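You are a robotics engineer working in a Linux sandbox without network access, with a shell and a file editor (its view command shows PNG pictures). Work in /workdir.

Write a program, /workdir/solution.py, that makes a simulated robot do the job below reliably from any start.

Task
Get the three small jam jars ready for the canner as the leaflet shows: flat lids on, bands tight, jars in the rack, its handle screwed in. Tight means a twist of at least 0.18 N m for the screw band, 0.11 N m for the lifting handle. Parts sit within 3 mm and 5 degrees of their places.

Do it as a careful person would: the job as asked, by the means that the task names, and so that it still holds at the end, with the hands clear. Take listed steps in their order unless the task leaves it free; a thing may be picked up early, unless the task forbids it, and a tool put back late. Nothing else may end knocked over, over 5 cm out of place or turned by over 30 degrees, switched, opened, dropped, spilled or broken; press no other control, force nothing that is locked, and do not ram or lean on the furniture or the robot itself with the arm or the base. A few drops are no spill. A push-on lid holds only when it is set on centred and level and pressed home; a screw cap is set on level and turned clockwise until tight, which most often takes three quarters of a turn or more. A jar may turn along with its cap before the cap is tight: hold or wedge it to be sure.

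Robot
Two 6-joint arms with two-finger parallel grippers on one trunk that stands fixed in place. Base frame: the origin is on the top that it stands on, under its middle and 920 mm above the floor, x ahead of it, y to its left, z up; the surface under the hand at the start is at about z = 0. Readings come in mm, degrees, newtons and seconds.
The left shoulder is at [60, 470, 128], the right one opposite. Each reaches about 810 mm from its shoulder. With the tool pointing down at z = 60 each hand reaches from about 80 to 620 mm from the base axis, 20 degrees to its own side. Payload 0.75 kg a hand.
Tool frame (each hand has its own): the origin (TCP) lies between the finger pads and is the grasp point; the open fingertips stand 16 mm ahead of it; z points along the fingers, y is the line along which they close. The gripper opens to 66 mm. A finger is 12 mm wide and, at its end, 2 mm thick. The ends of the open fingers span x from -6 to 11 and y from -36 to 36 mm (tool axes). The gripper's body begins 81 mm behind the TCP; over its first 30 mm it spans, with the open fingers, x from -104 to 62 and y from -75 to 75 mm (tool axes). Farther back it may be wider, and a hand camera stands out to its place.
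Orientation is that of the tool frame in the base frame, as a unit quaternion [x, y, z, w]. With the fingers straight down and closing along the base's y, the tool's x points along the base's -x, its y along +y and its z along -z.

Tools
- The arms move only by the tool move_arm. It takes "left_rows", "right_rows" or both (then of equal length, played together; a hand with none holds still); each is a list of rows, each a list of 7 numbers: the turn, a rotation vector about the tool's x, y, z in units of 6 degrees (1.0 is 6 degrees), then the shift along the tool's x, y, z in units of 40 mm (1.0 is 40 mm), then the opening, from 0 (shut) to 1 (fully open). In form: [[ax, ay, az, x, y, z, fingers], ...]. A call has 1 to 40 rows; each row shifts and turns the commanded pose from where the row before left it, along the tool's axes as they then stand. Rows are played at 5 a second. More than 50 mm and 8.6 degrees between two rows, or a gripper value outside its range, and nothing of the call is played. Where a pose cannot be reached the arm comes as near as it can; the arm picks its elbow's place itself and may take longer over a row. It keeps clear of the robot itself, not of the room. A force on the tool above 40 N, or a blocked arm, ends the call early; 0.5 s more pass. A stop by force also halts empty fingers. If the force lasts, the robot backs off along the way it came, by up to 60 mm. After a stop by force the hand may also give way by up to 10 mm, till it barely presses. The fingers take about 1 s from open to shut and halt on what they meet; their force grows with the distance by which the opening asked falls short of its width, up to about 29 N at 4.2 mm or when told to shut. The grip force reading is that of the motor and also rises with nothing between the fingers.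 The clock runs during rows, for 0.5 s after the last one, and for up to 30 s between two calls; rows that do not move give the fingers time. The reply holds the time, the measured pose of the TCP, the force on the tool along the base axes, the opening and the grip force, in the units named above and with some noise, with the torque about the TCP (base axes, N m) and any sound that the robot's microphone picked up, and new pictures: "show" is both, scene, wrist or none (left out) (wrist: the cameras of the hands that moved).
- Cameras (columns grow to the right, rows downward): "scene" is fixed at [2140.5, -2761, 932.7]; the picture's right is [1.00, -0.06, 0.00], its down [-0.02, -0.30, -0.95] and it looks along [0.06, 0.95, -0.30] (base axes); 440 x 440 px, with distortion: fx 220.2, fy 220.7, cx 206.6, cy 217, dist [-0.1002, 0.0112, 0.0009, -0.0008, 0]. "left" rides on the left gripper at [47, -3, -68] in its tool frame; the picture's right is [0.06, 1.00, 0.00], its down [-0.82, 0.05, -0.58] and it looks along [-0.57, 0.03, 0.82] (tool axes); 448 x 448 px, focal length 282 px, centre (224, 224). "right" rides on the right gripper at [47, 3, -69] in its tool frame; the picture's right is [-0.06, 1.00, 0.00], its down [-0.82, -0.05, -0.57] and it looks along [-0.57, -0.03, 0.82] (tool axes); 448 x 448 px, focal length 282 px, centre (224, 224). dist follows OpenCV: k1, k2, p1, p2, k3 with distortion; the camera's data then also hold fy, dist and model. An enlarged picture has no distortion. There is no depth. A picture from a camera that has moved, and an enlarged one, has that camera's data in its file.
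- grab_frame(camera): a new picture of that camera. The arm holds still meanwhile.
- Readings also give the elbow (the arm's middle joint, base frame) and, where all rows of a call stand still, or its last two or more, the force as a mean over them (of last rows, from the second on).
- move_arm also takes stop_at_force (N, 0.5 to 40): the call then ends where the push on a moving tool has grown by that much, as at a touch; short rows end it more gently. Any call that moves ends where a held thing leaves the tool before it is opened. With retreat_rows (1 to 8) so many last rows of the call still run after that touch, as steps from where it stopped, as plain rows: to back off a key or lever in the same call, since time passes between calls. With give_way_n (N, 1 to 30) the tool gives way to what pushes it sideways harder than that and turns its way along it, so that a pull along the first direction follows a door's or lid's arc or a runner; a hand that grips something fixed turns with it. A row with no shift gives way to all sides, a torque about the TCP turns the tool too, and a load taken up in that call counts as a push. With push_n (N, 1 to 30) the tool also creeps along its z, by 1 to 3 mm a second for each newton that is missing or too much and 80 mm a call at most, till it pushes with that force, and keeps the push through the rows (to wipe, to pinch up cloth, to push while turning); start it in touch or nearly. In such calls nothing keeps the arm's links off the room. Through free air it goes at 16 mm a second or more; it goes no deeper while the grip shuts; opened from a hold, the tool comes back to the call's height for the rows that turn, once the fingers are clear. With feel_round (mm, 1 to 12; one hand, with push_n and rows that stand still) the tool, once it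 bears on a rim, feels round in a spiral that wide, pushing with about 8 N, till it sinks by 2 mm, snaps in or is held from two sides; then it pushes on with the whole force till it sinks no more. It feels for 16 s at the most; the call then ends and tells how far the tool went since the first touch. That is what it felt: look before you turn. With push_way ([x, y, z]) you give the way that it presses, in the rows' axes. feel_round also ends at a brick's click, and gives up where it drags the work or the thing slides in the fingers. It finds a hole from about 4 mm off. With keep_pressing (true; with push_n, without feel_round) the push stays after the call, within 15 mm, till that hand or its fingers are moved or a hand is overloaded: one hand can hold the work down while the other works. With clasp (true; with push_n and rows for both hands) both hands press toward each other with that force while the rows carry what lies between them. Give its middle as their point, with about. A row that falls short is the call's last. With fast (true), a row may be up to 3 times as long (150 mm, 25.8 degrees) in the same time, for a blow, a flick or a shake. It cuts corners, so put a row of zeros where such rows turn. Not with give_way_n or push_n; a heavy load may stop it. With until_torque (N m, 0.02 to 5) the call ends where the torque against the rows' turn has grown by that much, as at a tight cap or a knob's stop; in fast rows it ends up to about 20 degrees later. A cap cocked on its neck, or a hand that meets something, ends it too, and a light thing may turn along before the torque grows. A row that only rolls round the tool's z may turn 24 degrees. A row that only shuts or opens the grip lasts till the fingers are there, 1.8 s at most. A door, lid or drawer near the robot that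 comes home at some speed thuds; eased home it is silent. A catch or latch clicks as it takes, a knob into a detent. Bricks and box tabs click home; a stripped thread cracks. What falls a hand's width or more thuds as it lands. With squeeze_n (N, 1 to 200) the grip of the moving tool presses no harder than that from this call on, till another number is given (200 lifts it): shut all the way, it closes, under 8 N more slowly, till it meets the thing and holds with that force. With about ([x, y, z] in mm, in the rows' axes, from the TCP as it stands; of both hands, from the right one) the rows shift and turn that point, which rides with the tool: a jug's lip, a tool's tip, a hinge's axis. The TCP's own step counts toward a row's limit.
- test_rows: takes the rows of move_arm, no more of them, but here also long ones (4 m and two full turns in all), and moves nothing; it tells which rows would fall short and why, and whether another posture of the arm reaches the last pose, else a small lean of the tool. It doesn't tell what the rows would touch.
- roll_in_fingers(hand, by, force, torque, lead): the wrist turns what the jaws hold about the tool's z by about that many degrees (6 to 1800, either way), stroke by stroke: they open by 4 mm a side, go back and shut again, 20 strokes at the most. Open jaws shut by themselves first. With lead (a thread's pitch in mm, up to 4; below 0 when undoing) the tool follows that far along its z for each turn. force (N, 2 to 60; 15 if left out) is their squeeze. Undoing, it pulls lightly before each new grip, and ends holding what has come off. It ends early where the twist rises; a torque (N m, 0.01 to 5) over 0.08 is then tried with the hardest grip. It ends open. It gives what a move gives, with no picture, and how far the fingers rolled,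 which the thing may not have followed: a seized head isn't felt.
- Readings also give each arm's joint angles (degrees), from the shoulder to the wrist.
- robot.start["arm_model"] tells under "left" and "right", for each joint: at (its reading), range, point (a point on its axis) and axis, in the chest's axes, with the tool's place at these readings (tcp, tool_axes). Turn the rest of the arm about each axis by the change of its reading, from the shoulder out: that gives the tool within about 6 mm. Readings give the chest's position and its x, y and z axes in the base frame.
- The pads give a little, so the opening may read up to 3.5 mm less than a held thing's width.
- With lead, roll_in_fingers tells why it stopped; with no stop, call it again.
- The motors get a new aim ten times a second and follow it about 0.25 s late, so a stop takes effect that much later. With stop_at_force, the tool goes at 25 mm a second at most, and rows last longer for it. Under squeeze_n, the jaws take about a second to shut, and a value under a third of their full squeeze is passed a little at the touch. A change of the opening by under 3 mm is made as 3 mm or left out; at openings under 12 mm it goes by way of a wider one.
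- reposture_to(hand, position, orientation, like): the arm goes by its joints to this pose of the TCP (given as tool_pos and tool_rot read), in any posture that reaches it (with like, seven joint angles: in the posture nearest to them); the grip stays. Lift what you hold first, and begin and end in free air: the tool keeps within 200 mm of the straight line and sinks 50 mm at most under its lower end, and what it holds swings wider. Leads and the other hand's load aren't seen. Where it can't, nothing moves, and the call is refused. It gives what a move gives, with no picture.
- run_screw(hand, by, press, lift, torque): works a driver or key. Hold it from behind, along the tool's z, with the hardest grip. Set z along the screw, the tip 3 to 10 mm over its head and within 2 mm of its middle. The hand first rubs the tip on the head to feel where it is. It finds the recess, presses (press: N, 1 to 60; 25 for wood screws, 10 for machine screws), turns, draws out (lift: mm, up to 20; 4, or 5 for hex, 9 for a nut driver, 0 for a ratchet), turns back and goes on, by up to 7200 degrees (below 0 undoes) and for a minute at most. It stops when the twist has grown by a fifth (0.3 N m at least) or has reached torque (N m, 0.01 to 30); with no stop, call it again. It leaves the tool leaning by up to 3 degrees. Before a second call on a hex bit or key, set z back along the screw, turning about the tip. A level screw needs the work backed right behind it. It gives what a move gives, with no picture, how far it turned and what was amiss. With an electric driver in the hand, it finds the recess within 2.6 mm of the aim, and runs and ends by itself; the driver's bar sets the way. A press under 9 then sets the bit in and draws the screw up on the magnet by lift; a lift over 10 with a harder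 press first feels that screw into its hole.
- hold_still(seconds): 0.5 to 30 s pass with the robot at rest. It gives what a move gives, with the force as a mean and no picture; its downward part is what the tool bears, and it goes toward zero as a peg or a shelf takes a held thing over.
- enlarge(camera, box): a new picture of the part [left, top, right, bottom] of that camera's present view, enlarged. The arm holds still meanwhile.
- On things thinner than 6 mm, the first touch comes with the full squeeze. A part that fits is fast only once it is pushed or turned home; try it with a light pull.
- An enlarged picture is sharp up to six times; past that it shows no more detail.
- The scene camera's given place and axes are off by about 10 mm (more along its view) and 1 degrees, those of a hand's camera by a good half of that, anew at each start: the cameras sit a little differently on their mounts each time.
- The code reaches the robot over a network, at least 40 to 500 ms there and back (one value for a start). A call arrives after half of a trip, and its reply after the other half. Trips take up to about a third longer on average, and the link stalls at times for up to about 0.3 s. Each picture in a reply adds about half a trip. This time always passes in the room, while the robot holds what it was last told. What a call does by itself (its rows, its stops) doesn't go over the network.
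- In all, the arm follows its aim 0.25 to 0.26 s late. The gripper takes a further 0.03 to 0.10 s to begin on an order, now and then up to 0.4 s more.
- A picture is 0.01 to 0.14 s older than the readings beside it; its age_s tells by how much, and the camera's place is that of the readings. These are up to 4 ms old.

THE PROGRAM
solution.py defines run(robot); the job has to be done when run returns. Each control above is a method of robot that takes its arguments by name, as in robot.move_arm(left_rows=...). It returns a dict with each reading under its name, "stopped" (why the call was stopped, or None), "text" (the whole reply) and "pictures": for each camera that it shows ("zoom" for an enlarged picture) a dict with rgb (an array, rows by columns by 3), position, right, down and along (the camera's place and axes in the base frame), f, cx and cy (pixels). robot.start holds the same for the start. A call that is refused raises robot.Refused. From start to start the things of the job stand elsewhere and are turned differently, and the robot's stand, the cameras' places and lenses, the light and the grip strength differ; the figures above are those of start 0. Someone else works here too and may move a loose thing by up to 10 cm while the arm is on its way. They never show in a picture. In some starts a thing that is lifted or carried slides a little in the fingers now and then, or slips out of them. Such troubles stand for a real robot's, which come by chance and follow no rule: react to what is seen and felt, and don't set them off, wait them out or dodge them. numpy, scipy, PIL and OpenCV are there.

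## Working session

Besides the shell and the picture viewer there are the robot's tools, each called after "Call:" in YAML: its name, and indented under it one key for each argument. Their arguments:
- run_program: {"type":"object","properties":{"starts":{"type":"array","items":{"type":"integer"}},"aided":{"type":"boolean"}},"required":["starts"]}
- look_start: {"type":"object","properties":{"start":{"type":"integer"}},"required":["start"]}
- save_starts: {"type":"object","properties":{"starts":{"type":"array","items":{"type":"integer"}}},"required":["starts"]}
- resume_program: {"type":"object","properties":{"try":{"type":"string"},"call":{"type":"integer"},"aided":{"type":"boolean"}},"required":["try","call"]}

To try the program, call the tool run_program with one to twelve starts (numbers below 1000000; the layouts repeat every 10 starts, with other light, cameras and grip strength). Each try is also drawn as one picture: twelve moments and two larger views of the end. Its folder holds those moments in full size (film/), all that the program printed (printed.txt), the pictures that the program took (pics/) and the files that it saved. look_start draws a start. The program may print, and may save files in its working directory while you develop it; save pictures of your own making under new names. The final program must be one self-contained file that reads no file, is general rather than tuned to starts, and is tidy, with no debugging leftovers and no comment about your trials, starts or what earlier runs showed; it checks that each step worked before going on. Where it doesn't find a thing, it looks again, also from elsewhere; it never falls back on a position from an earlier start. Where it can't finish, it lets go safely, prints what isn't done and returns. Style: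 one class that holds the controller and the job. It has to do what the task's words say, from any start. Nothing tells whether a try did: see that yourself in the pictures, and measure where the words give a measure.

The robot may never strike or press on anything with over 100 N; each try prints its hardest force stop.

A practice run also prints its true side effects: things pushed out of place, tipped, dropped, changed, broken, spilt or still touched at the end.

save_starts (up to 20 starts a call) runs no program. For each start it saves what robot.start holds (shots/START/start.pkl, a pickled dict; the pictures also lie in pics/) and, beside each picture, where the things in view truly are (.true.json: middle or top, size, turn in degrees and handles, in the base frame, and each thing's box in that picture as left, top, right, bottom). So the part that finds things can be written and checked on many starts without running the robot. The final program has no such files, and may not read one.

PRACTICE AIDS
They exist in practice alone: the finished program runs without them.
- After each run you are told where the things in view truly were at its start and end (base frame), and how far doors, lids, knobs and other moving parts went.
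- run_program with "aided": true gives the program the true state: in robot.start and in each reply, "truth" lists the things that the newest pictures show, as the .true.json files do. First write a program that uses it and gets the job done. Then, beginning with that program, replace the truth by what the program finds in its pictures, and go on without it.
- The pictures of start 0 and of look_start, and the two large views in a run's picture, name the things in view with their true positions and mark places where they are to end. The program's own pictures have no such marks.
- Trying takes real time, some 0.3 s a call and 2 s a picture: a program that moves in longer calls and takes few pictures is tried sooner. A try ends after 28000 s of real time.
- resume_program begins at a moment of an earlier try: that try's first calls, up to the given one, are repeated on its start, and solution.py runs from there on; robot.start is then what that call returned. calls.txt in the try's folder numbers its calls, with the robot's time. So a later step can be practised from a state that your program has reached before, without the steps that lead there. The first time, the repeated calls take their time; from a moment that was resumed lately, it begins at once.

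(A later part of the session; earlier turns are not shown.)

```bash
cd /workdir && ls && wc -l src/*.py && cat build.sh
```

```text
build.sh
ex
old
pics
runs
shots
solution.py
src
start0
tools
v
   91 src/a_geo.py
  118 src/b_kin.py
  145 src/c_cal.py
  104 src/d_room.py
  194 src/e_fit.py
  166 src/f_find.py
  606 src/m_ctl.py
  479 src/n_job.py
 1903 total
#!/bin/bash
# build.sh            -> final solution (notes stripped); build.sh ex/x.py -> dev build with harness
cd /workdir; cat src/*.py > solution.py
if [ -n "$1" ]; then cat ex/dev.py "$@" >> solution.py; else
python3 - <<'PY'
import re
s=open('solution.py').read()
s=s.replace('    def note(self, *a):\n        pass\n\n','')
s=re.sub(r'(?m)^ *self\.note\(.*\n','',s)
open('solution.py','w').write(s)
PY
fi
python3 -c "import ast;ast.parse(open('solution.py').read())"
```

```bash
cd /workdir && cat src/m_ctl.py
```

```text
# ---------------------------------------------------------------- controller and job

# How far a joint rests behind its command: by the arm's weight and by a jar's, for each forearm
# length of lever, and by friction, which grows with that load.
GRAVITY_LAG, JAR_LAG = np.array([[0, 1.0, 0.33, 1.2, 1.0, 0], [0, 0.3, 0.12, 0.7, 1.4, 0]]) * DEG
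STEADY_LAG, FRICTION_LAG = np.array([[0, 0.23, 0, 0, 0, 0], [0.14, 0.34, 0.16, 0.05, 0.1, 0.1]]) * DEG
# Reach, azimuth inwards, height, lean, roll and side tilt (degrees) of the look round, and of rest.
SURVEY = np.array([(200, 5, 330, -8, 0, 0), (190, 45, 330, -8, 0, 0), (190, 90, 330, -8, 0, 0),
                   (300, 78, 300, 0, 0, 0), (320, 55, 250, 5, -15, 14), (340, 35, 310, -14, -50, 0),
                   (310, 35, 250, 0, 60, -12), (300, 45, 290, 15, 150, 0), (270, 55, 300, 0, 70, 0)])
OTHER_SURVEYS = np.array([(0, 0, 0, 0, 0, 0), (15, -12, 10, 6, -10, 0), (10, 8, 15, 8, -25, 0)])
REST = (250, 15, 300)
BERTH = (118.0, 84.0)    # radius and height of the space round an arm's foot that the robot keeps its hands out of
# How each part is taken: the height on it that lies at a depth in the tool, how much deeper the
# fingers then dip, the opening before and with it, the way back to clear it, how far it is lifted,
# how far over its seat it enters, and the most that the hand may lean there (degrees).
GRASPS = {kind: SimpleNamespace(**dict(zip("height depth dip open width back rise entry lean".split(), values)))
          for kind, values in {"jar": (48, 0, 0, 66, 54.5, 49, 42, 27, 65),
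                               "lid": (5.6, 12, 3, 59, 47.6, 7, 25, 9, 20),
                               "band": (11, 8, 0, 66, 55.1, 17, 28, 12, 30),
                               "closed jar": (11, 8, 0, 66, 55.1, 17, 90, 27, 30),
                               "handle": (116, 0, 0, 42, 29.8, 34, 75, 7, 65)}.items()}
LEANS = (0, 10, 20, 30, 37, 45, 55, 65, 90, 110, 125, 140, 150, 160, 170, 180)
# What each part goes on, and how high over that its foot comes to rest before any screwing.
SEATS = {"jar": ("rack", RACK_FLOOR), "lid": ("jar", 74.0), "band": ("lid", -2.3),
         "closed jar": ("rack", RACK_FLOOR + 66), "handle": ("rack", 28.5)}
CUPS, STUD, SPOTS = (0, 1, 2), 3, CUP_SPOTS + [np.zeros(3)]    # the places on the rack
# What may be uppermost at a cup or the stud, and about how high its foot then is.
STACKS = [{"band": 77, "lid": 82, "jar": RACK_FLOOR}] * 3 + [{"handle": 26}]
PITCH = {"closed jar": 4.5, "handle": 1.1}
TWIST = {"closed jar": 0.32, "handle": 0.28}      # N m beyond the wrist's friction; 0.18 and 0.11 are asked
WAIST = 40                                        # how far under its band a jar is held
SEEN, SURE = 0.4, 0.5                             # least score of a fit that is believed, and beyond doubt


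class Setback(Exception):
    """A step did not go as planned."""


def holding(kind, lean, lower=0, shallower=0):
    """Where a part lies in the tool frame when the fingers take it at a lean to its axis."""
    grasp = GRASPS[kind]
    height = grasp.height - lower
    if grasp.depth:    # held by its rim, where the fingertips' corners must not reach too far
        height = HEIGHT[kind] / 2 + np.cos(lean) * (height - HEIGHT[kind] / 2 + 4 * abs(np.sin(lean)))
    return inverse(pose(pointing(0, lean), height * UP) @ pose(np.eye(3), -(grasp.depth + shallower) * UP))


def grip_height(kind, held):
    """How high on a part's axis the fingers have it."""
    return apply(inverse(held), GRASPS[kind].depth * UP)[2]


def new_part(kind, frame):
    return SimpleNamespace(kind=kind, frame=frame, place=None, tight=False)


def backed(tool, distance):
    return shifted(tool, -distance * tool[:3, 2])


def tilt_of(frame):
    return angle_between(frame[:3, 2], UP)


def holds_for(kind, frame, for_seat=True):
    """The ways to hold a part that lies like this, the best first, each with its cost: those in
    which it can be set on its seat, or all."""
    grasp, tilt, holds = GRASPS[kind], tilt_of(frame) / DEG, []
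    shifts = [(0, 0)] + [(0, 9)] * (not grasp.depth) + [(26, 0)] * (kind == "jar" and not for_seat)
    for lean, (lower, shallower) in itertools.product({*LEANS, *np.negative(LEANS[:-1])}, shifts):
        if abs(abs(lean) - tilt) < 60 and (abs(lean) <= grasp.lean or not for_seat):
            ill_seen = lean < -30 if kind == "jar" else kind == "handle" and -50 < lean < -15
            cost = abs(abs(lean) - tilt / (1 + for_seat)) / 35 + ill_seen + lower / 30 + shallower / 6
            holds.append((cost, holding(kind, lean * DEG, lower, shallower)))
    return sorted(holds, key=lambda hold: hold[0])


def middle_of(part):
    return apply(part.frame, SHAPES[part.kind].middle * UP)


class Canner:
    def __init__(self, robot):
        self.robot, self.reply = robot, robot.start
        self.arms = {hand: new_arm(robot.start, hand) for hand in HANDS}
        for hand, arm in self.arms.items():
            self.read(hand)
            arm.command, arm.lag = arm.joints, np.zeros((2, 6))
            arm.opening, arm.load, arm.resting = FULL_OPENING, None, False
        self.body = np.vstack([solids_of("trunk", np.eye(4))] + [
            solids_of("arm foot", pose(np.eye(3), arm.shoulder * [1, 1, 0])) for arm in self.arms.values()])
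        self.rack, self.parts, self.boards, self.stands, self.misses = None, [], [], NOTHING, []
        self.berth, self.draws = np.array(BERTH), np.random.default_rng(0)

    # ------------------------------------------------------------ moving

    def call(self, control, **arguments):
        reply = getattr(self.robot, control)(**arguments)
        if "left_tool_pos" in reply:
            self.reply = reply
            for hand in HANDS:
                self.read(hand)
        return reply

    def read(self, hand):
        """Takes over the joint readings, refined by the reading of the tool's place."""
        arm = self.arms[hand]
        joints = np.array(self.reply[hand + "_joint angles"])[JOINTS] * DEG
        read = pose(chain(arm, joints)[0][:3, :3], self.reply[hand + "_tool_pos"])
        finer = joints_for(arm, read, joints, as_read=True)
        arm.joints = joints if finer is None else finer

    def tool(self, hand):
        return true_tool(self.arms[hand], self.arms[hand].joints)

    def play(self, commands, **options):
        """Plays a list of joint commands for each hand that moves. Tells whether the twist rose."""
        rows = {}
        for hand, path in commands.items():
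            arm = self.arms[hand]
            frames = [chain(arm, joints)[0] for joints in [arm.command, *path]]
            rows[hand] = [[*(turn_vector(step[:3, :3]) / (6 * DEG)).tolist(), *(step[:3, 3] / 40).tolist(),
                           arm.opening / FULL_OPENING]
                          for step in (inverse(a) @ b for a, b in zip(frames, frames[1:]))]
        count = max(map(len, rows.values()))
        for hand in rows:
            rows[hand] += [[0] * 6 + rows[hand][-1][6:]] * (count - len(rows[hand]))
        for first in range(0, count, 40):
            reply = self.call("move_arm", **{hand + "_rows": rows[hand][first:first + 40] for hand in rows}, **options)
            stopped = reply["stopped"]
            if not stopped and "out of reach" in reply["text"]:
                stopped, self.berth = "the arm keeps clear of the robot", self.berth + 4
            if stopped:
                for arm in self.arms.values():
                    arm.command = arm.joints
                if "torque grew" not in stopped:
                    raise Setback(stopped)
                return True
            for hand, path in commands.items():
                self.arms[hand].command = path[:first + 40][-1]
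        return False

    def anchor(self, hand):
        """Gives the present command anew as an absolute pose, for rows only add up."""
        arm = self.arms[hand]
        frame = chain(arm, arm.command)[0]
        with contextlib.suppress(self.robot.Refused):
            self.call("reposture_to", hand=hand, position=frame[:3, 3].tolist(),
                      orientation=Rotation.from_matrix(frame[:3, :3]).as_quat().tolist(),
                      like=np.insert(arm.command / DEG, 2, 0).tolist())

    def posture(self, hand, target, near=None):
        arm = self.arms[hand]
        near = posture_for(arm, target) if near is None else near
        joints = None if near is None else joints_for(arm, target, near)
        if joints is None:
            raise Setback("a pose is out of reach")
        return joints

    def sweep(self, hand, start, goal):
        """Postures from the start to the goal, one a row, easing in and out."""
        arm, count = self.arms[hand], 2
        while True:
            path = start + (1 - np.cos(np.linspace(0, np.pi, count + 1)))[:, None] / 2 * (goal - start)
            frames = [chain(arm, joints)[0] for joints in path]
            steps = np.array([difference(b, a) for a, b in zip(frames, frames[1:])])
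            excess = max(np.linalg.norm(steps[:, :3], axis=1).max() / 30,
                         np.linalg.norm(steps[:, 3:], axis=1).max() / (6.5 * DEG))
            if excess <= 1:
                return list(path[1:])
            count = int(np.ceil(count * excess))

    def lead(self, hand, path):
        """Commands that make the joints follow a path in spite of friction and gravity,
        and the way in which each joint goes last."""
        arm = self.arms[hand]
        commands, before, way = [], arm.joints, np.zeros(6)
        weight = GRAVITY_LAG + JAR_LAG * (arm.load is not None and "jar" in arm.load.kind)
        for joints in path:
            moving = np.abs(joints - before) > 0.05 * DEG
            way, before = np.where(moving, np.sign(joints - before), way), np.where(moving, joints, before)
            learnt = arm.lag.mean(0) + way * (arm.lag[0] - arm.lag[1]) / 2
            sag = weight * gravity_levers(arm, joints) + STEADY_LAG
            commands.append(joints + sag + way * (FRICTION_LAG + 0.52 * np.abs(sag)) + learnt)
        return commands, way

    def drive(self, hand, path, free=True, **options):
        """Takes the joints along a path. In free air, learns from how far short they stop."""
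        arm, start = self.arms[hand], self.arms[hand].joints
        commands, way = self.lead(hand, path)
        arm.resting = False
        self.play({hand: commands + commands[-1:]}, **options)
        miss = np.clip(path[-1] - arm.joints, -0.5 * DEG, 0.5 * DEG)
        if free:
            gain = np.where(np.abs(arm.joints - start) > 0.03 * DEG, 0.15, 0.4)
            arm.lag = np.clip(arm.lag + np.array([way > 0, way < 0]) * gain * miss, -DEG, DEG)

    def glide(self, hand, target, step=12.0, free=True):
        """A straight move that slows down towards its end."""
        arm, start = self.arms[hand], self.tool(hand)
        change = difference(target, start)
        count = np.ceil(1.5 * max(np.linalg.norm(change[:3]) / step, np.linalg.norm(change[3:]) / (5 * DEG), 0.5))
        path = [arm.joints]
        for share in np.sin(np.linspace(0, np.pi / 2, int(count) + 1)[1:]):
            path.append(self.posture(hand, nudged(start, change * share), path[-1]))
        self.drive(hand, path[1:], free)

    def settle(self, hand, target, tolerance, slack=None, point=(0, 0, 0)):
        """Corrects until a point of the tool rests at its place in the target pose, with some slack
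        in height. The last millimetre is made up by the wrist, whose joints stick least."""
        arm, slack = self.arms[hand], slack or 1.5 * tolerance
        for attempt in range(9):
            tool = self.tool(hand)
            miss = apply(target, point) - apply(tool, point)
            aside, askew = np.linalg.norm(miss[:2]), angle_between(tool[:3, 2], target[:3, 2])
            if aside < tolerance and abs(miss[2]) < slack and askew < DEG or attempt == 8:
                break
            if aside < 1.8 and abs(miss[2]) < slack and askew < 0.7 * DEG and tilt_of(tool) > 120 * DEG:
                _, points, axes = chain(arm, arm.joints)
                slope = np.cross(axes[3:5], apply(tool, point) - points[3:5])[:, :2].T
                self.drive(hand, [arm.joints + np.r_[0, 0, 0, np.linalg.solve(slope, miss[:2]), 0]])
            else:
                self.glide(hand, target)
        if aside > 3.5 or abs(miss[2]) > 6:
            raise Setback("the hand is held off its place")

    def relax(self, hand):
        """Stops pressing and twisting, and stays."""
        self.drive(hand, [self.arms[hand].joints])

    def grip(self, hand, opening):
        arm = self.arms[hand]
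        arm.opening = opening
        self.play({hand: [arm.command] * 4})

    def grips(self, hand, kind):
        return abs(self.reply[hand + "_opening"] - GRASPS[kind].width) < 3.2

    # ------------------------------------------------------------ planning

    def solids(self, without=()):
        return np.vstack([self.body, self.stands] + [
            solids_of(part.kind, part.frame) for part in self.parts
            if not any(part is other for other in [*without, *(arm.load for arm in self.arms.values())])])

    def shape_of(self, hand):
        """The points of the hand with what it holds."""
        arm = self.arms[hand]
        if arm.load is None:
            return hand_points(arm.opening)
        return np.vstack([hand_points(GRASPS[arm.load.kind].width), load_points(arm.load.kind, arm.held)])

    def room(self, without=(), other=None):
        """What a hand has to keep clear of: all but the given parts, and the other hand if named."""
        points = arm_points(self.arms[other], self.arms[other].joints, self.shape_of(other)) if other else []
        berths = [[*arm.shoulder[:2], 0, *UP, *self.berth] for arm in self.arms.values()]
        return SimpleNamespace(solids=np.vstack([self.solids(without), berths]), boards=self.boards, other=points)

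    def crowding(self, hand, tool, local, room):
        """The cost of a tool pose by how near things are; infinite where they are too near."""
        arm = self.arms[hand]
        if (joints := posture_for(arm, tool)) is None:
            return np.inf
        points = arm_points(arm, joints, local)
        points[:len(local), :3] = apply(tool, local[:, :3])
        gaps = gaps_in(room, points)
        return np.inf if gaps.min() < 0 else 0.25 * np.log1p(np.exp(-gaps / 3).sum() * 3)

    def best_pose(self, hand, kind, held, frame, room, back, rise):
        """The cost and the tool pose of the best way round to have a part at the frame, such that
        the hand can also go back along its fingers and straight up from there."""
        arm, local, options = self.arms[hand], hand_points(GRASPS[kind].open), []
        downhill = azimuth_of(frame[2, :2])
        for spin in downhill + np.arange(0, 360, 10) * DEG:
            tool = frame @ pose(turn(spin * UP), np.zeros(3)) @ inverse(held)
            ways = [backed(tool, back), shifted(tool, rise * UP)]
< truncated lines 278-329 >
....5, 0, 0, 0]))
            if np.isfinite(strain(arm, via)):
                first, last = lifted[self.draws.integers(3)]
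                routes += [[posture_for(arm, via), goal], [first, posture_for(arm, via), last, goal]]

        def length(route):
            frames = [chain(arm, joints)[0] for joints in [arm.joints] + route]
            return sum(np.linalg.norm(difference(a, b) * [1, 1, 2, 60, 60, 60]) for a, b in zip(frames, frames[1:]))

        yield from sorted(routes, key=length)

    def travel(self, hand, target, alone=True):
        """Takes the hand to a pose by a way that is free, with the other one at rest unless it helps."""
        if alone:
            self.rest(OTHER[hand])
        self.anchor(hand)
        arm, goal = self.arms[hand], self.posture(hand, target)
        room, local = self.room(other=OTHER[hand]), self.shape_of(hand)

        def spare(joints):
            return gaps_in(room, arm_points(arm, joints, local)).min()

        ends = [(joints, spare(joints) - 3) for joints in (arm.joints, goal)]
        best, chosen = -14, None
        for route in self.routes(hand, goal):
            path, worst = np.vstack([self.sweep(hand, *leg) for leg in zip([arm.joints] + route, route)]), np.inf
            for joints in path:
                wanted = min(15, *(gap + np.linalg.norm((joints - end) * [60, 60, 50, 30, 30, 10]) for end, gap in ends))
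                if (worst := min(worst, spare(joints) - wanted)) <= best:
                    break
            else:
                best, chosen = worst, path
            if best >= 0:
                break
        self.note("route", None, None, best, [])
        if chosen is None:
            raise Setback("no free way for the %s hand" % hand)
        self.drive(hand, chosen)

    def rest(self, hand):
        if not self.arms[hand].resting:
            self.travel(hand, self.outlook(hand, *REST), alone=False)
            self.arms[hand].resting = True

    # ------------------------------------------------------------ looking

    def view_of(self, hand, picture):
        arm = self.arms[hand]
        joints = joints_for(arm, stated_camera(picture) @ inverse(arm.mount), arm.joints, as_read=True)
        joints = arm.joints if joints is None else joints
        tool = true_tool(arm, joints)
        return prepare(SimpleNamespace(
            hand=hand, rgb=np.ascontiguousarray(picture["rgb"], np.uint8), lens=lens_of(picture),
            joints=joints, tool=tool, camera=tool @ true_mount(arm), opening=self.reply[hand + "_opening"]))

    def look(self, hand, point=None, radius=0.0):
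        """A new view from the hand as it stands; enlarged round a point if one is given."""
        self.play({hand: [self.arms[hand].command]})
        if point is None:
            return self.view_of(hand, self.call("grab_frame", camera=hand)["pictures"][hand])
        arm = self.arms[hand]
        whole = SimpleNamespace(camera=self.tool(hand) @ true_mount(arm), lens=arm.lens)
        spots = project(whole, point + radius * np.vstack([np.eye(3), -np.eye(3)]) @ whole.camera[:3, :3].T)
        half = np.clip(np.ptp(spots, axis=0).max() / 2, 40, arm.frame_size / 2)
        middle = np.clip(spots.mean(0), half, arm.frame_size - half)
        box = np.r_[middle - half, middle + half].astype(int).tolist()
        return self.view_of(hand, self.call("enlarge", camera=hand, box=box)["pictures"]["zoom"])

    def outlook(self, hand, reach, azimuth, height, lean=0, roll=0, side=0):
        """A tool pose given from the hand's shoulder, mirrored for the left hand."""
        mirror = DEG if hand == "right" else -DEG
        place = self.arms[hand].shoulder * [1, 1, 0] + reach * level(azimuth * mirror) + height * UP
        rotation = pointing(azimuth * mirror, lean * DEG) @ turn([side * mirror, 0, 0])
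        return pose(rotation @ turn([0, 0, roll * mirror]), place)

    def survey(self, entries):
        """Views of the whole top from both hands."""
        views = []
        for hand in HANDS:
            self.anchor(hand)
        for entry in entries:
            goals = {hand: self.posture(hand, self.outlook(hand, *entry)) for hand in HANDS}
            self.play({hand: self.sweep(hand, self.arms[hand].command, goal) + [goal] * 2
                       for hand, goal in goals.items()}, show="wrist")
            views += [self.view_of(hand, self.reply["pictures"][hand]) for hand in HANDS]
        for arm in self.arms.values():
            arm.resting = False
        return views

    def calibrate(self):
        """Finds both arms' errors from how the top's grain lies in overlapping views."""
        views = []
        for change in OTHER_SURVEYS:
            views += self.survey(SURVEY + change)
            adjust(self.arms, views, grain_matches(views, rough=True), [200, 60, 20, 6, 2, 1, 0.6])
            support = adjust(self.arms, views, grain_matches(views, rough=False), [1, 0.6, 0.4, 0.4])
            if np.sum(support > 40) >= 2 * len(SURVEY) - 2:
                break
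        for view in views:
            view.tool = view.camera @ inverse(true_mount(self.arms[view.hand]))
        return views

    def vantages(self, hand, part):
        """Two tool poses from which the camera sees a part well, from different sides."""
        arm, middle, local = self.arms[hand], middle_of(part), self.shape_of(hand) + [0, 0, 0, 12]
        room, screens, options = self.room(), self.screens(part), []
        nearest = 140 + 1.4 * SHAPES[part.kind].size
        for further, steep, swing in itertools.product((0, 50, 110), (78, 66, 54, 42), (0, -25, 25, -55, 55)):
            azimuth = azimuth_of(middle - arm.shoulder) + (swing + self.draws.uniform(-10, 10)) * DEG
            eye = middle + (nearest + further) * (UP * np.sin(steep * DEG) - level(azimuth) * np.cos(steep * DEG))
            rotation = pointing(azimuth, (75 - steep) * DEG)
            tool = pose(rotation, eye - rotation @ arm.mount[:3, 3])
            cost = strain(arm, tool) + further / 120 + ((66 - steep) / 35) ** 2
            if np.isfinite(cost) and np.isfinite(self.crowding(hand, tool, local, room)):
                unseen = hidden(screens, outline(part.kind, part.frame, eye)[0][::8], eye).mean()
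                options.append((cost + 4 * unseen, eye - middle, tool))
        pairs = [(a[0] + b[0] + 0.1 * max(0, 32 - angle_between(a[1], b[1]) / DEG), a, b)
                 for a, b in itertools.combinations(options, 2)]
        if not pairs:
            raise Setback("no view of the " + part.kind)
        return [option[2] for option in sorted(min(pairs, key=lambda pair: pair[0])[1:], key=lambda o: o[1][2])]

    def screens(self, part):
        """The solids that may hide a part: all but itself and what it rests on or holds."""
        solids = self.solids(self.stack_of(part.frame, part) if part is not self.rack else [part])
        return solids[np.linalg.norm(solids[:, :3] - part.frame[:3, 3], axis=1) < 330]

    def sight(self, hand, *parts, anyhow=False, tries=2):
        """Looks closely from two sides at a spot where one of these parts may be.
        Takes over where the best fitting one is and returns it, or None if none fits."""
        first, screens = parts[0], self.screens(parts[0])
        if self.arms[hand].load is None:
            self.arms[hand].opening = FULL_OPENING
        for _ in range(tries):
            views = []
            for tool in self.vantages(hand, first):
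                self.travel(hand, tool)
                views.append(self.unloaded(self.look(hand, middle_of(first), SHAPES[first.kind].size + 18)))
            fits = [(*closer_fit(views, part.kind, part.frame, screens), part) for part in parts]
            if anyhow and best_of(fits)[1] < SURE:
                fits += [(*closer_fit(views, part.kind, part.frame, screens, anyhow), part) for part in parts]
            frame, score, part = best_of(fits)
            self.note("locate", part, frame, score, views)
            if score > SEEN:
                self.move(part, frame)
                return part
        return None

    def finds(self, hand, part):
        """Tells whether a part is near where it was, and takes over how it lies there."""
        loose = part.place is None and part is not self.rack
        twins = [new_part(kind, part.frame) for kind in DISCS if loose and part.kind in DISCS and kind != part.kind]
        if self.sight(hand, part, *twins, anyhow=loose) is part:
            return True
        self.misses.append(part)
        return False

    def locate(self, hand, part):
        if not self.finds(hand, part):
            raise Setback("the %s is not where it was" % part.kind)

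    def unloaded(self, view):
        """The view with what its hand holds masked out."""
        arm = self.arms[view.hand]
        if arm.load is not None:
            mask_out(view, load_points(arm.load.kind, arm.held)[:, :3])
        return view

    def move(self, part, frame):
        """Takes over a part's new place; what is on the rack goes with it."""
        for other in self.parts:
            if part is self.rack and other.place is not None:
                other.frame = frame @ inverse(part.frame) @ other.frame
        part.frame = frame

    def confirm(self, hand, part):
        """Looks at a part from just over it and takes over where it is."""
        view = self.look(hand)
        frame, score = fit_part([view], part.kind, part.frame, [2, 2, 1], [0, 0, 0], self.screens(part))
        self.note("confirm", part, frame, score, [view])
        if score < SEEN:
            raise Setback("the %s is not where it was" % part.kind)
        self.move(part, frame)

    def check_load(self, hand):
        """Looks at what the hand holds, for it may have slid down. Returns the view."""
        arm, views = self.arms[hand], [self.look(hand)]
        kind, tool, fits = arm.load.kind, views[0].tool, []
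        if not self.grips(hand, kind):
            raise Setback("the %s is not in the fingers" % kind)
        if kind == "handle":
            views.append(self.look(hand, (tool @ arm.held)[:3, 3], 35))
        rocks = 0.025 if kind == "handle" else 0.004    # on the knob's ribs
        for slide, turned in itertools.product((0, 5, 10), (False, True)):
            guess = tool @ shifted(arm.held, -slide * tool[2, :3] * [1, 0, 1])
            frame, score = fit_part(views, kind, guess, [2, 0.3, 2.5], [rocks, 0.08 if turned else 0.015, rocks],
                                    axes=tool[:3, :3], pivot=grip_height(kind, arm.held))
            fits.append((frame, score - 0.03 * turned - 0.003 * slide))
        frame, score = best_of(fits)
        self.note("load", arm.load, frame, score, views, tool @ arm.held)
        if score > SEEN:
            arm.held = inverse(tool) @ frame
        return views[0]

    def rack_stands(self, hand):
        """Looks past the hand's load to tell whether the rack, or what is on it, is still where it was."""
        view = self.unloaded(self.check_load(hand))
        for part in self.parts:
            if part is self.rack or part.place is not None and part is not self.arms[hand].load:
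                frame, score = fit_part([view], part.kind, part.frame, [2, 2, 1], [0, 0, 0.02], self.screens(part))
                self.note("hover", part, frame, score, [view])
                if score > SEEN:
                    return np.linalg.norm(frame[:2, 3] - part.frame[:2, 3]) < 2.5
        return False

    def note(self, *a):
        pass

    def take_stock(self, views):
        """Finds the rack and the loose parts. Returns what may be a part but is not sure to be."""
        frame, score = find_rack(views, self.body, azimuth_of(self.rack.frame[:3, 0]) if self.rack else 0)
        if score < 0.3:
            raise Setback("the rack is not to be seen")
        if self.rack is None:
            self.rack = new_part("rack", frame)
            self.boards = find_boards(views, np.vstack([self.body, solids_of("rack", frame)]))
        self.move(self.rack, frame)
        found = [fit for kind in KINDS for fit in find_loose(views, kind, self.boards, self.body)]
        for part in self.parts[1:]:
            if part.place is None:
                frame, score = fit_part(best_views(views, middle_of(part)), part.kind, part.frame, [1, 1, 1], [0, 0, 0])
                found.append((frame, score + 0.1, part.kind))    # what has not moved is known better
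        self.parts, doubtful = [self.rack] + [part for part in self.parts if part.place is not None], []
        for frame, score, kind in sorted(found, key=lambda fit: -fit[1]):
            part = new_part(kind, frame)
            (self.parts if score > SURE and self.is_new(part) and not self.missed(part) else doubtful).append(part)
        self.note("stock", None, None, 0, views, [(s, k, f) for f, s, k in found])
        return doubtful

    def add_stands(self):
        """Notes the posts under the lids and the holder round the handle."""
        for part in self.parts:
            if part.kind == "handle" or part.kind == "lid" and part.frame[2, 3] > POST_TOP - 5:
                kind = "lid post" if part.kind == "lid" else "handle holder"
                self.stands = np.vstack([self.stands, solids_of(kind, aimed(part.kind, part.frame, UP))])

    def is_new(self, part):
        """Tells whether no other part takes up the place of this one. On a jar in the rack anything may lie."""
        middle = middle_of(part)
        known = [solids_of(other.kind, other.frame) for other in self.parts[1:]
                 if other is not part and (other.place is None or middle[2] < 76)]
        return distance_to(np.vstack([NOTHING] + known), np.array([middle]))[0] > 3

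    def missed(self, part):
        """How often such a part was looked for in vain at this spot."""
        return sum(other.kind == part.kind and np.linalg.norm(middle_of(other) - middle_of(part)) < 12
                   for other in self.misses)

    def search(self, doubtful):
        """Looks closely at the parts of a kind of which there seem to be too many, and at what may be
        a part of a kind of which there are too few."""
        def surplus(kind):
            return len(self.loose(kind)) - len(self.lacking(kind))

        for part in self.loose("band"):
            if surplus("jar") < 0 and part.frame[2, 3] > 55 and tilt_of(part.frame) < 50 * DEG:
                part.kind = "closed jar"
        for kind in KINDS:
            for part in self.loose(kind)[::-1]:
                if surplus(kind) > 0 and not self.finds(self.nearest_hand(part), part):
                    self.forget([part])
        for kind in KINDS:
            likely = sorted((part for part in doubtful if part.kind == kind), key=self.missed)
            for part in itertools.islice((part for part in likely if surplus(kind) < 0 and self.is_new(part)), 4):
                self.parts.append(part)
                if not (self.finds(self.nearest_hand(part), part) and self.is_new(part)):
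                    self.forget([part])
```

```bash
cd /workdir && sed -n 274,332p src/m_ctl.py
```

```text
        downhill = azimuth_of(frame[2, :2])
        for spin in downhill + np.arange(0, 360, 10) * DEG:
            tool = frame @ pose(turn(spin * UP), np.zeros(3)) @ inverse(held)
            ways = [backed(tool, back), shifted(tool, rise * UP)]
            if abs(tool[2, 1]) > 0.33 or np.isinf(cost := strain(arm, tool)):
                continue
            cost = max(cost, *(strain(arm, way) for way in ways)) + 12 * tool[2, 1] ** 2
            if np.isfinite(cost):
                options.append((cost + self.crowding(hand, tool, local, room), tool, ways))
        for cost, tool, ways in sorted(options, key=lambda option: option[0]):
            passed = [nudged(tool, share * difference(way, tool)) for way in ways for share in (0.3, 0.6, 1)]
            if np.isfinite(cost) and all(np.isfinite(self.crowding(hand, step, local, room)) for step in passed):
                return cost, tool
        return np.inf, None

    def pose_at(self, hand, part, held, frame):
        grasp = GRASPS[part.kind]
        return self.best_pose(hand, part.kind, held, frame, self.room(self.stack_of(frame, part)),
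                              grasp.back + 25, grasp.rise)

    def stack_of(self, frame, part):
        """The part, and the other parts in line with it when it is at the frame."""
        return [part] + [other for other in self.parts if other is not self.rack
                         and np.linalg.norm(other.frame[:2, 3] - frame[:2, 3]) < 15]

    def plan_transfer(self, part, start, seat):
        """The hand and the hold with which to take a part from one frame to another, or None."""
        best, plan = np.inf, None
        for (cost, held), hand in itertools.product(holds_for(part.kind, start), HANDS):
            for frame in (start, seat):
                cost += self.pose_at(hand, part, held, frame)[0] if cost < best else 0
            if cost < best:
                best, plan = cost, (hand, held)
        return plan

    def raised(self, hand, joints, rise):
        """The posture with the tool that much higher, drawn in as far as the reach needs."""
        arm = self.arms[hand]
        tool = true_tool(arm, joints)
        for pull in np.arange(0, 2.1, 0.25) * rise:
            higher = shifted(tool, rise * UP - pull * level(azimuth_of(tool[:3, 3] - arm.shoulder)))
            if np.isfinite(strain(arm, higher)):
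                return posture_for(arm, higher)
        return joints

    def routes(self, hand, goal):
        """Lists of postures by which to go to the goal, the short and low ones first."""
        arm = self.arms[hand]
        yield [goal]
        lifted = [[self.raised(hand, joints, rise) for joints in (arm.joints, goal)] for rise in (20, 45, 90, 150)]
        routes = [[lifted[-1][0], self.posture(hand, self.outlook(hand, *REST)), lifted[-1][1], goal]]
        for first, last in lifted:
            routes += [[first, goal], [last, goal], [first, last, goal]]
        for spread in np.linspace(25, 110, 120):
            via = true_tool(arm, arm.joints + self.draws.uniform(0.2, 0.8) * (goal - arm.joints))
            via = nudged(via, spread * (self.draws.normal(size=6) * [1, 1, 0.5, 0, 0, 0.004] + [0, 0, 0.5, 0, 0, 0]))
            if np.isfinite(strain(arm, via)):
                first, last = lifted[self.draws.integers(3)]
                routes += [[posture_for(arm, via), goal], [first, posture_for(arm, via), last, goal]]
```

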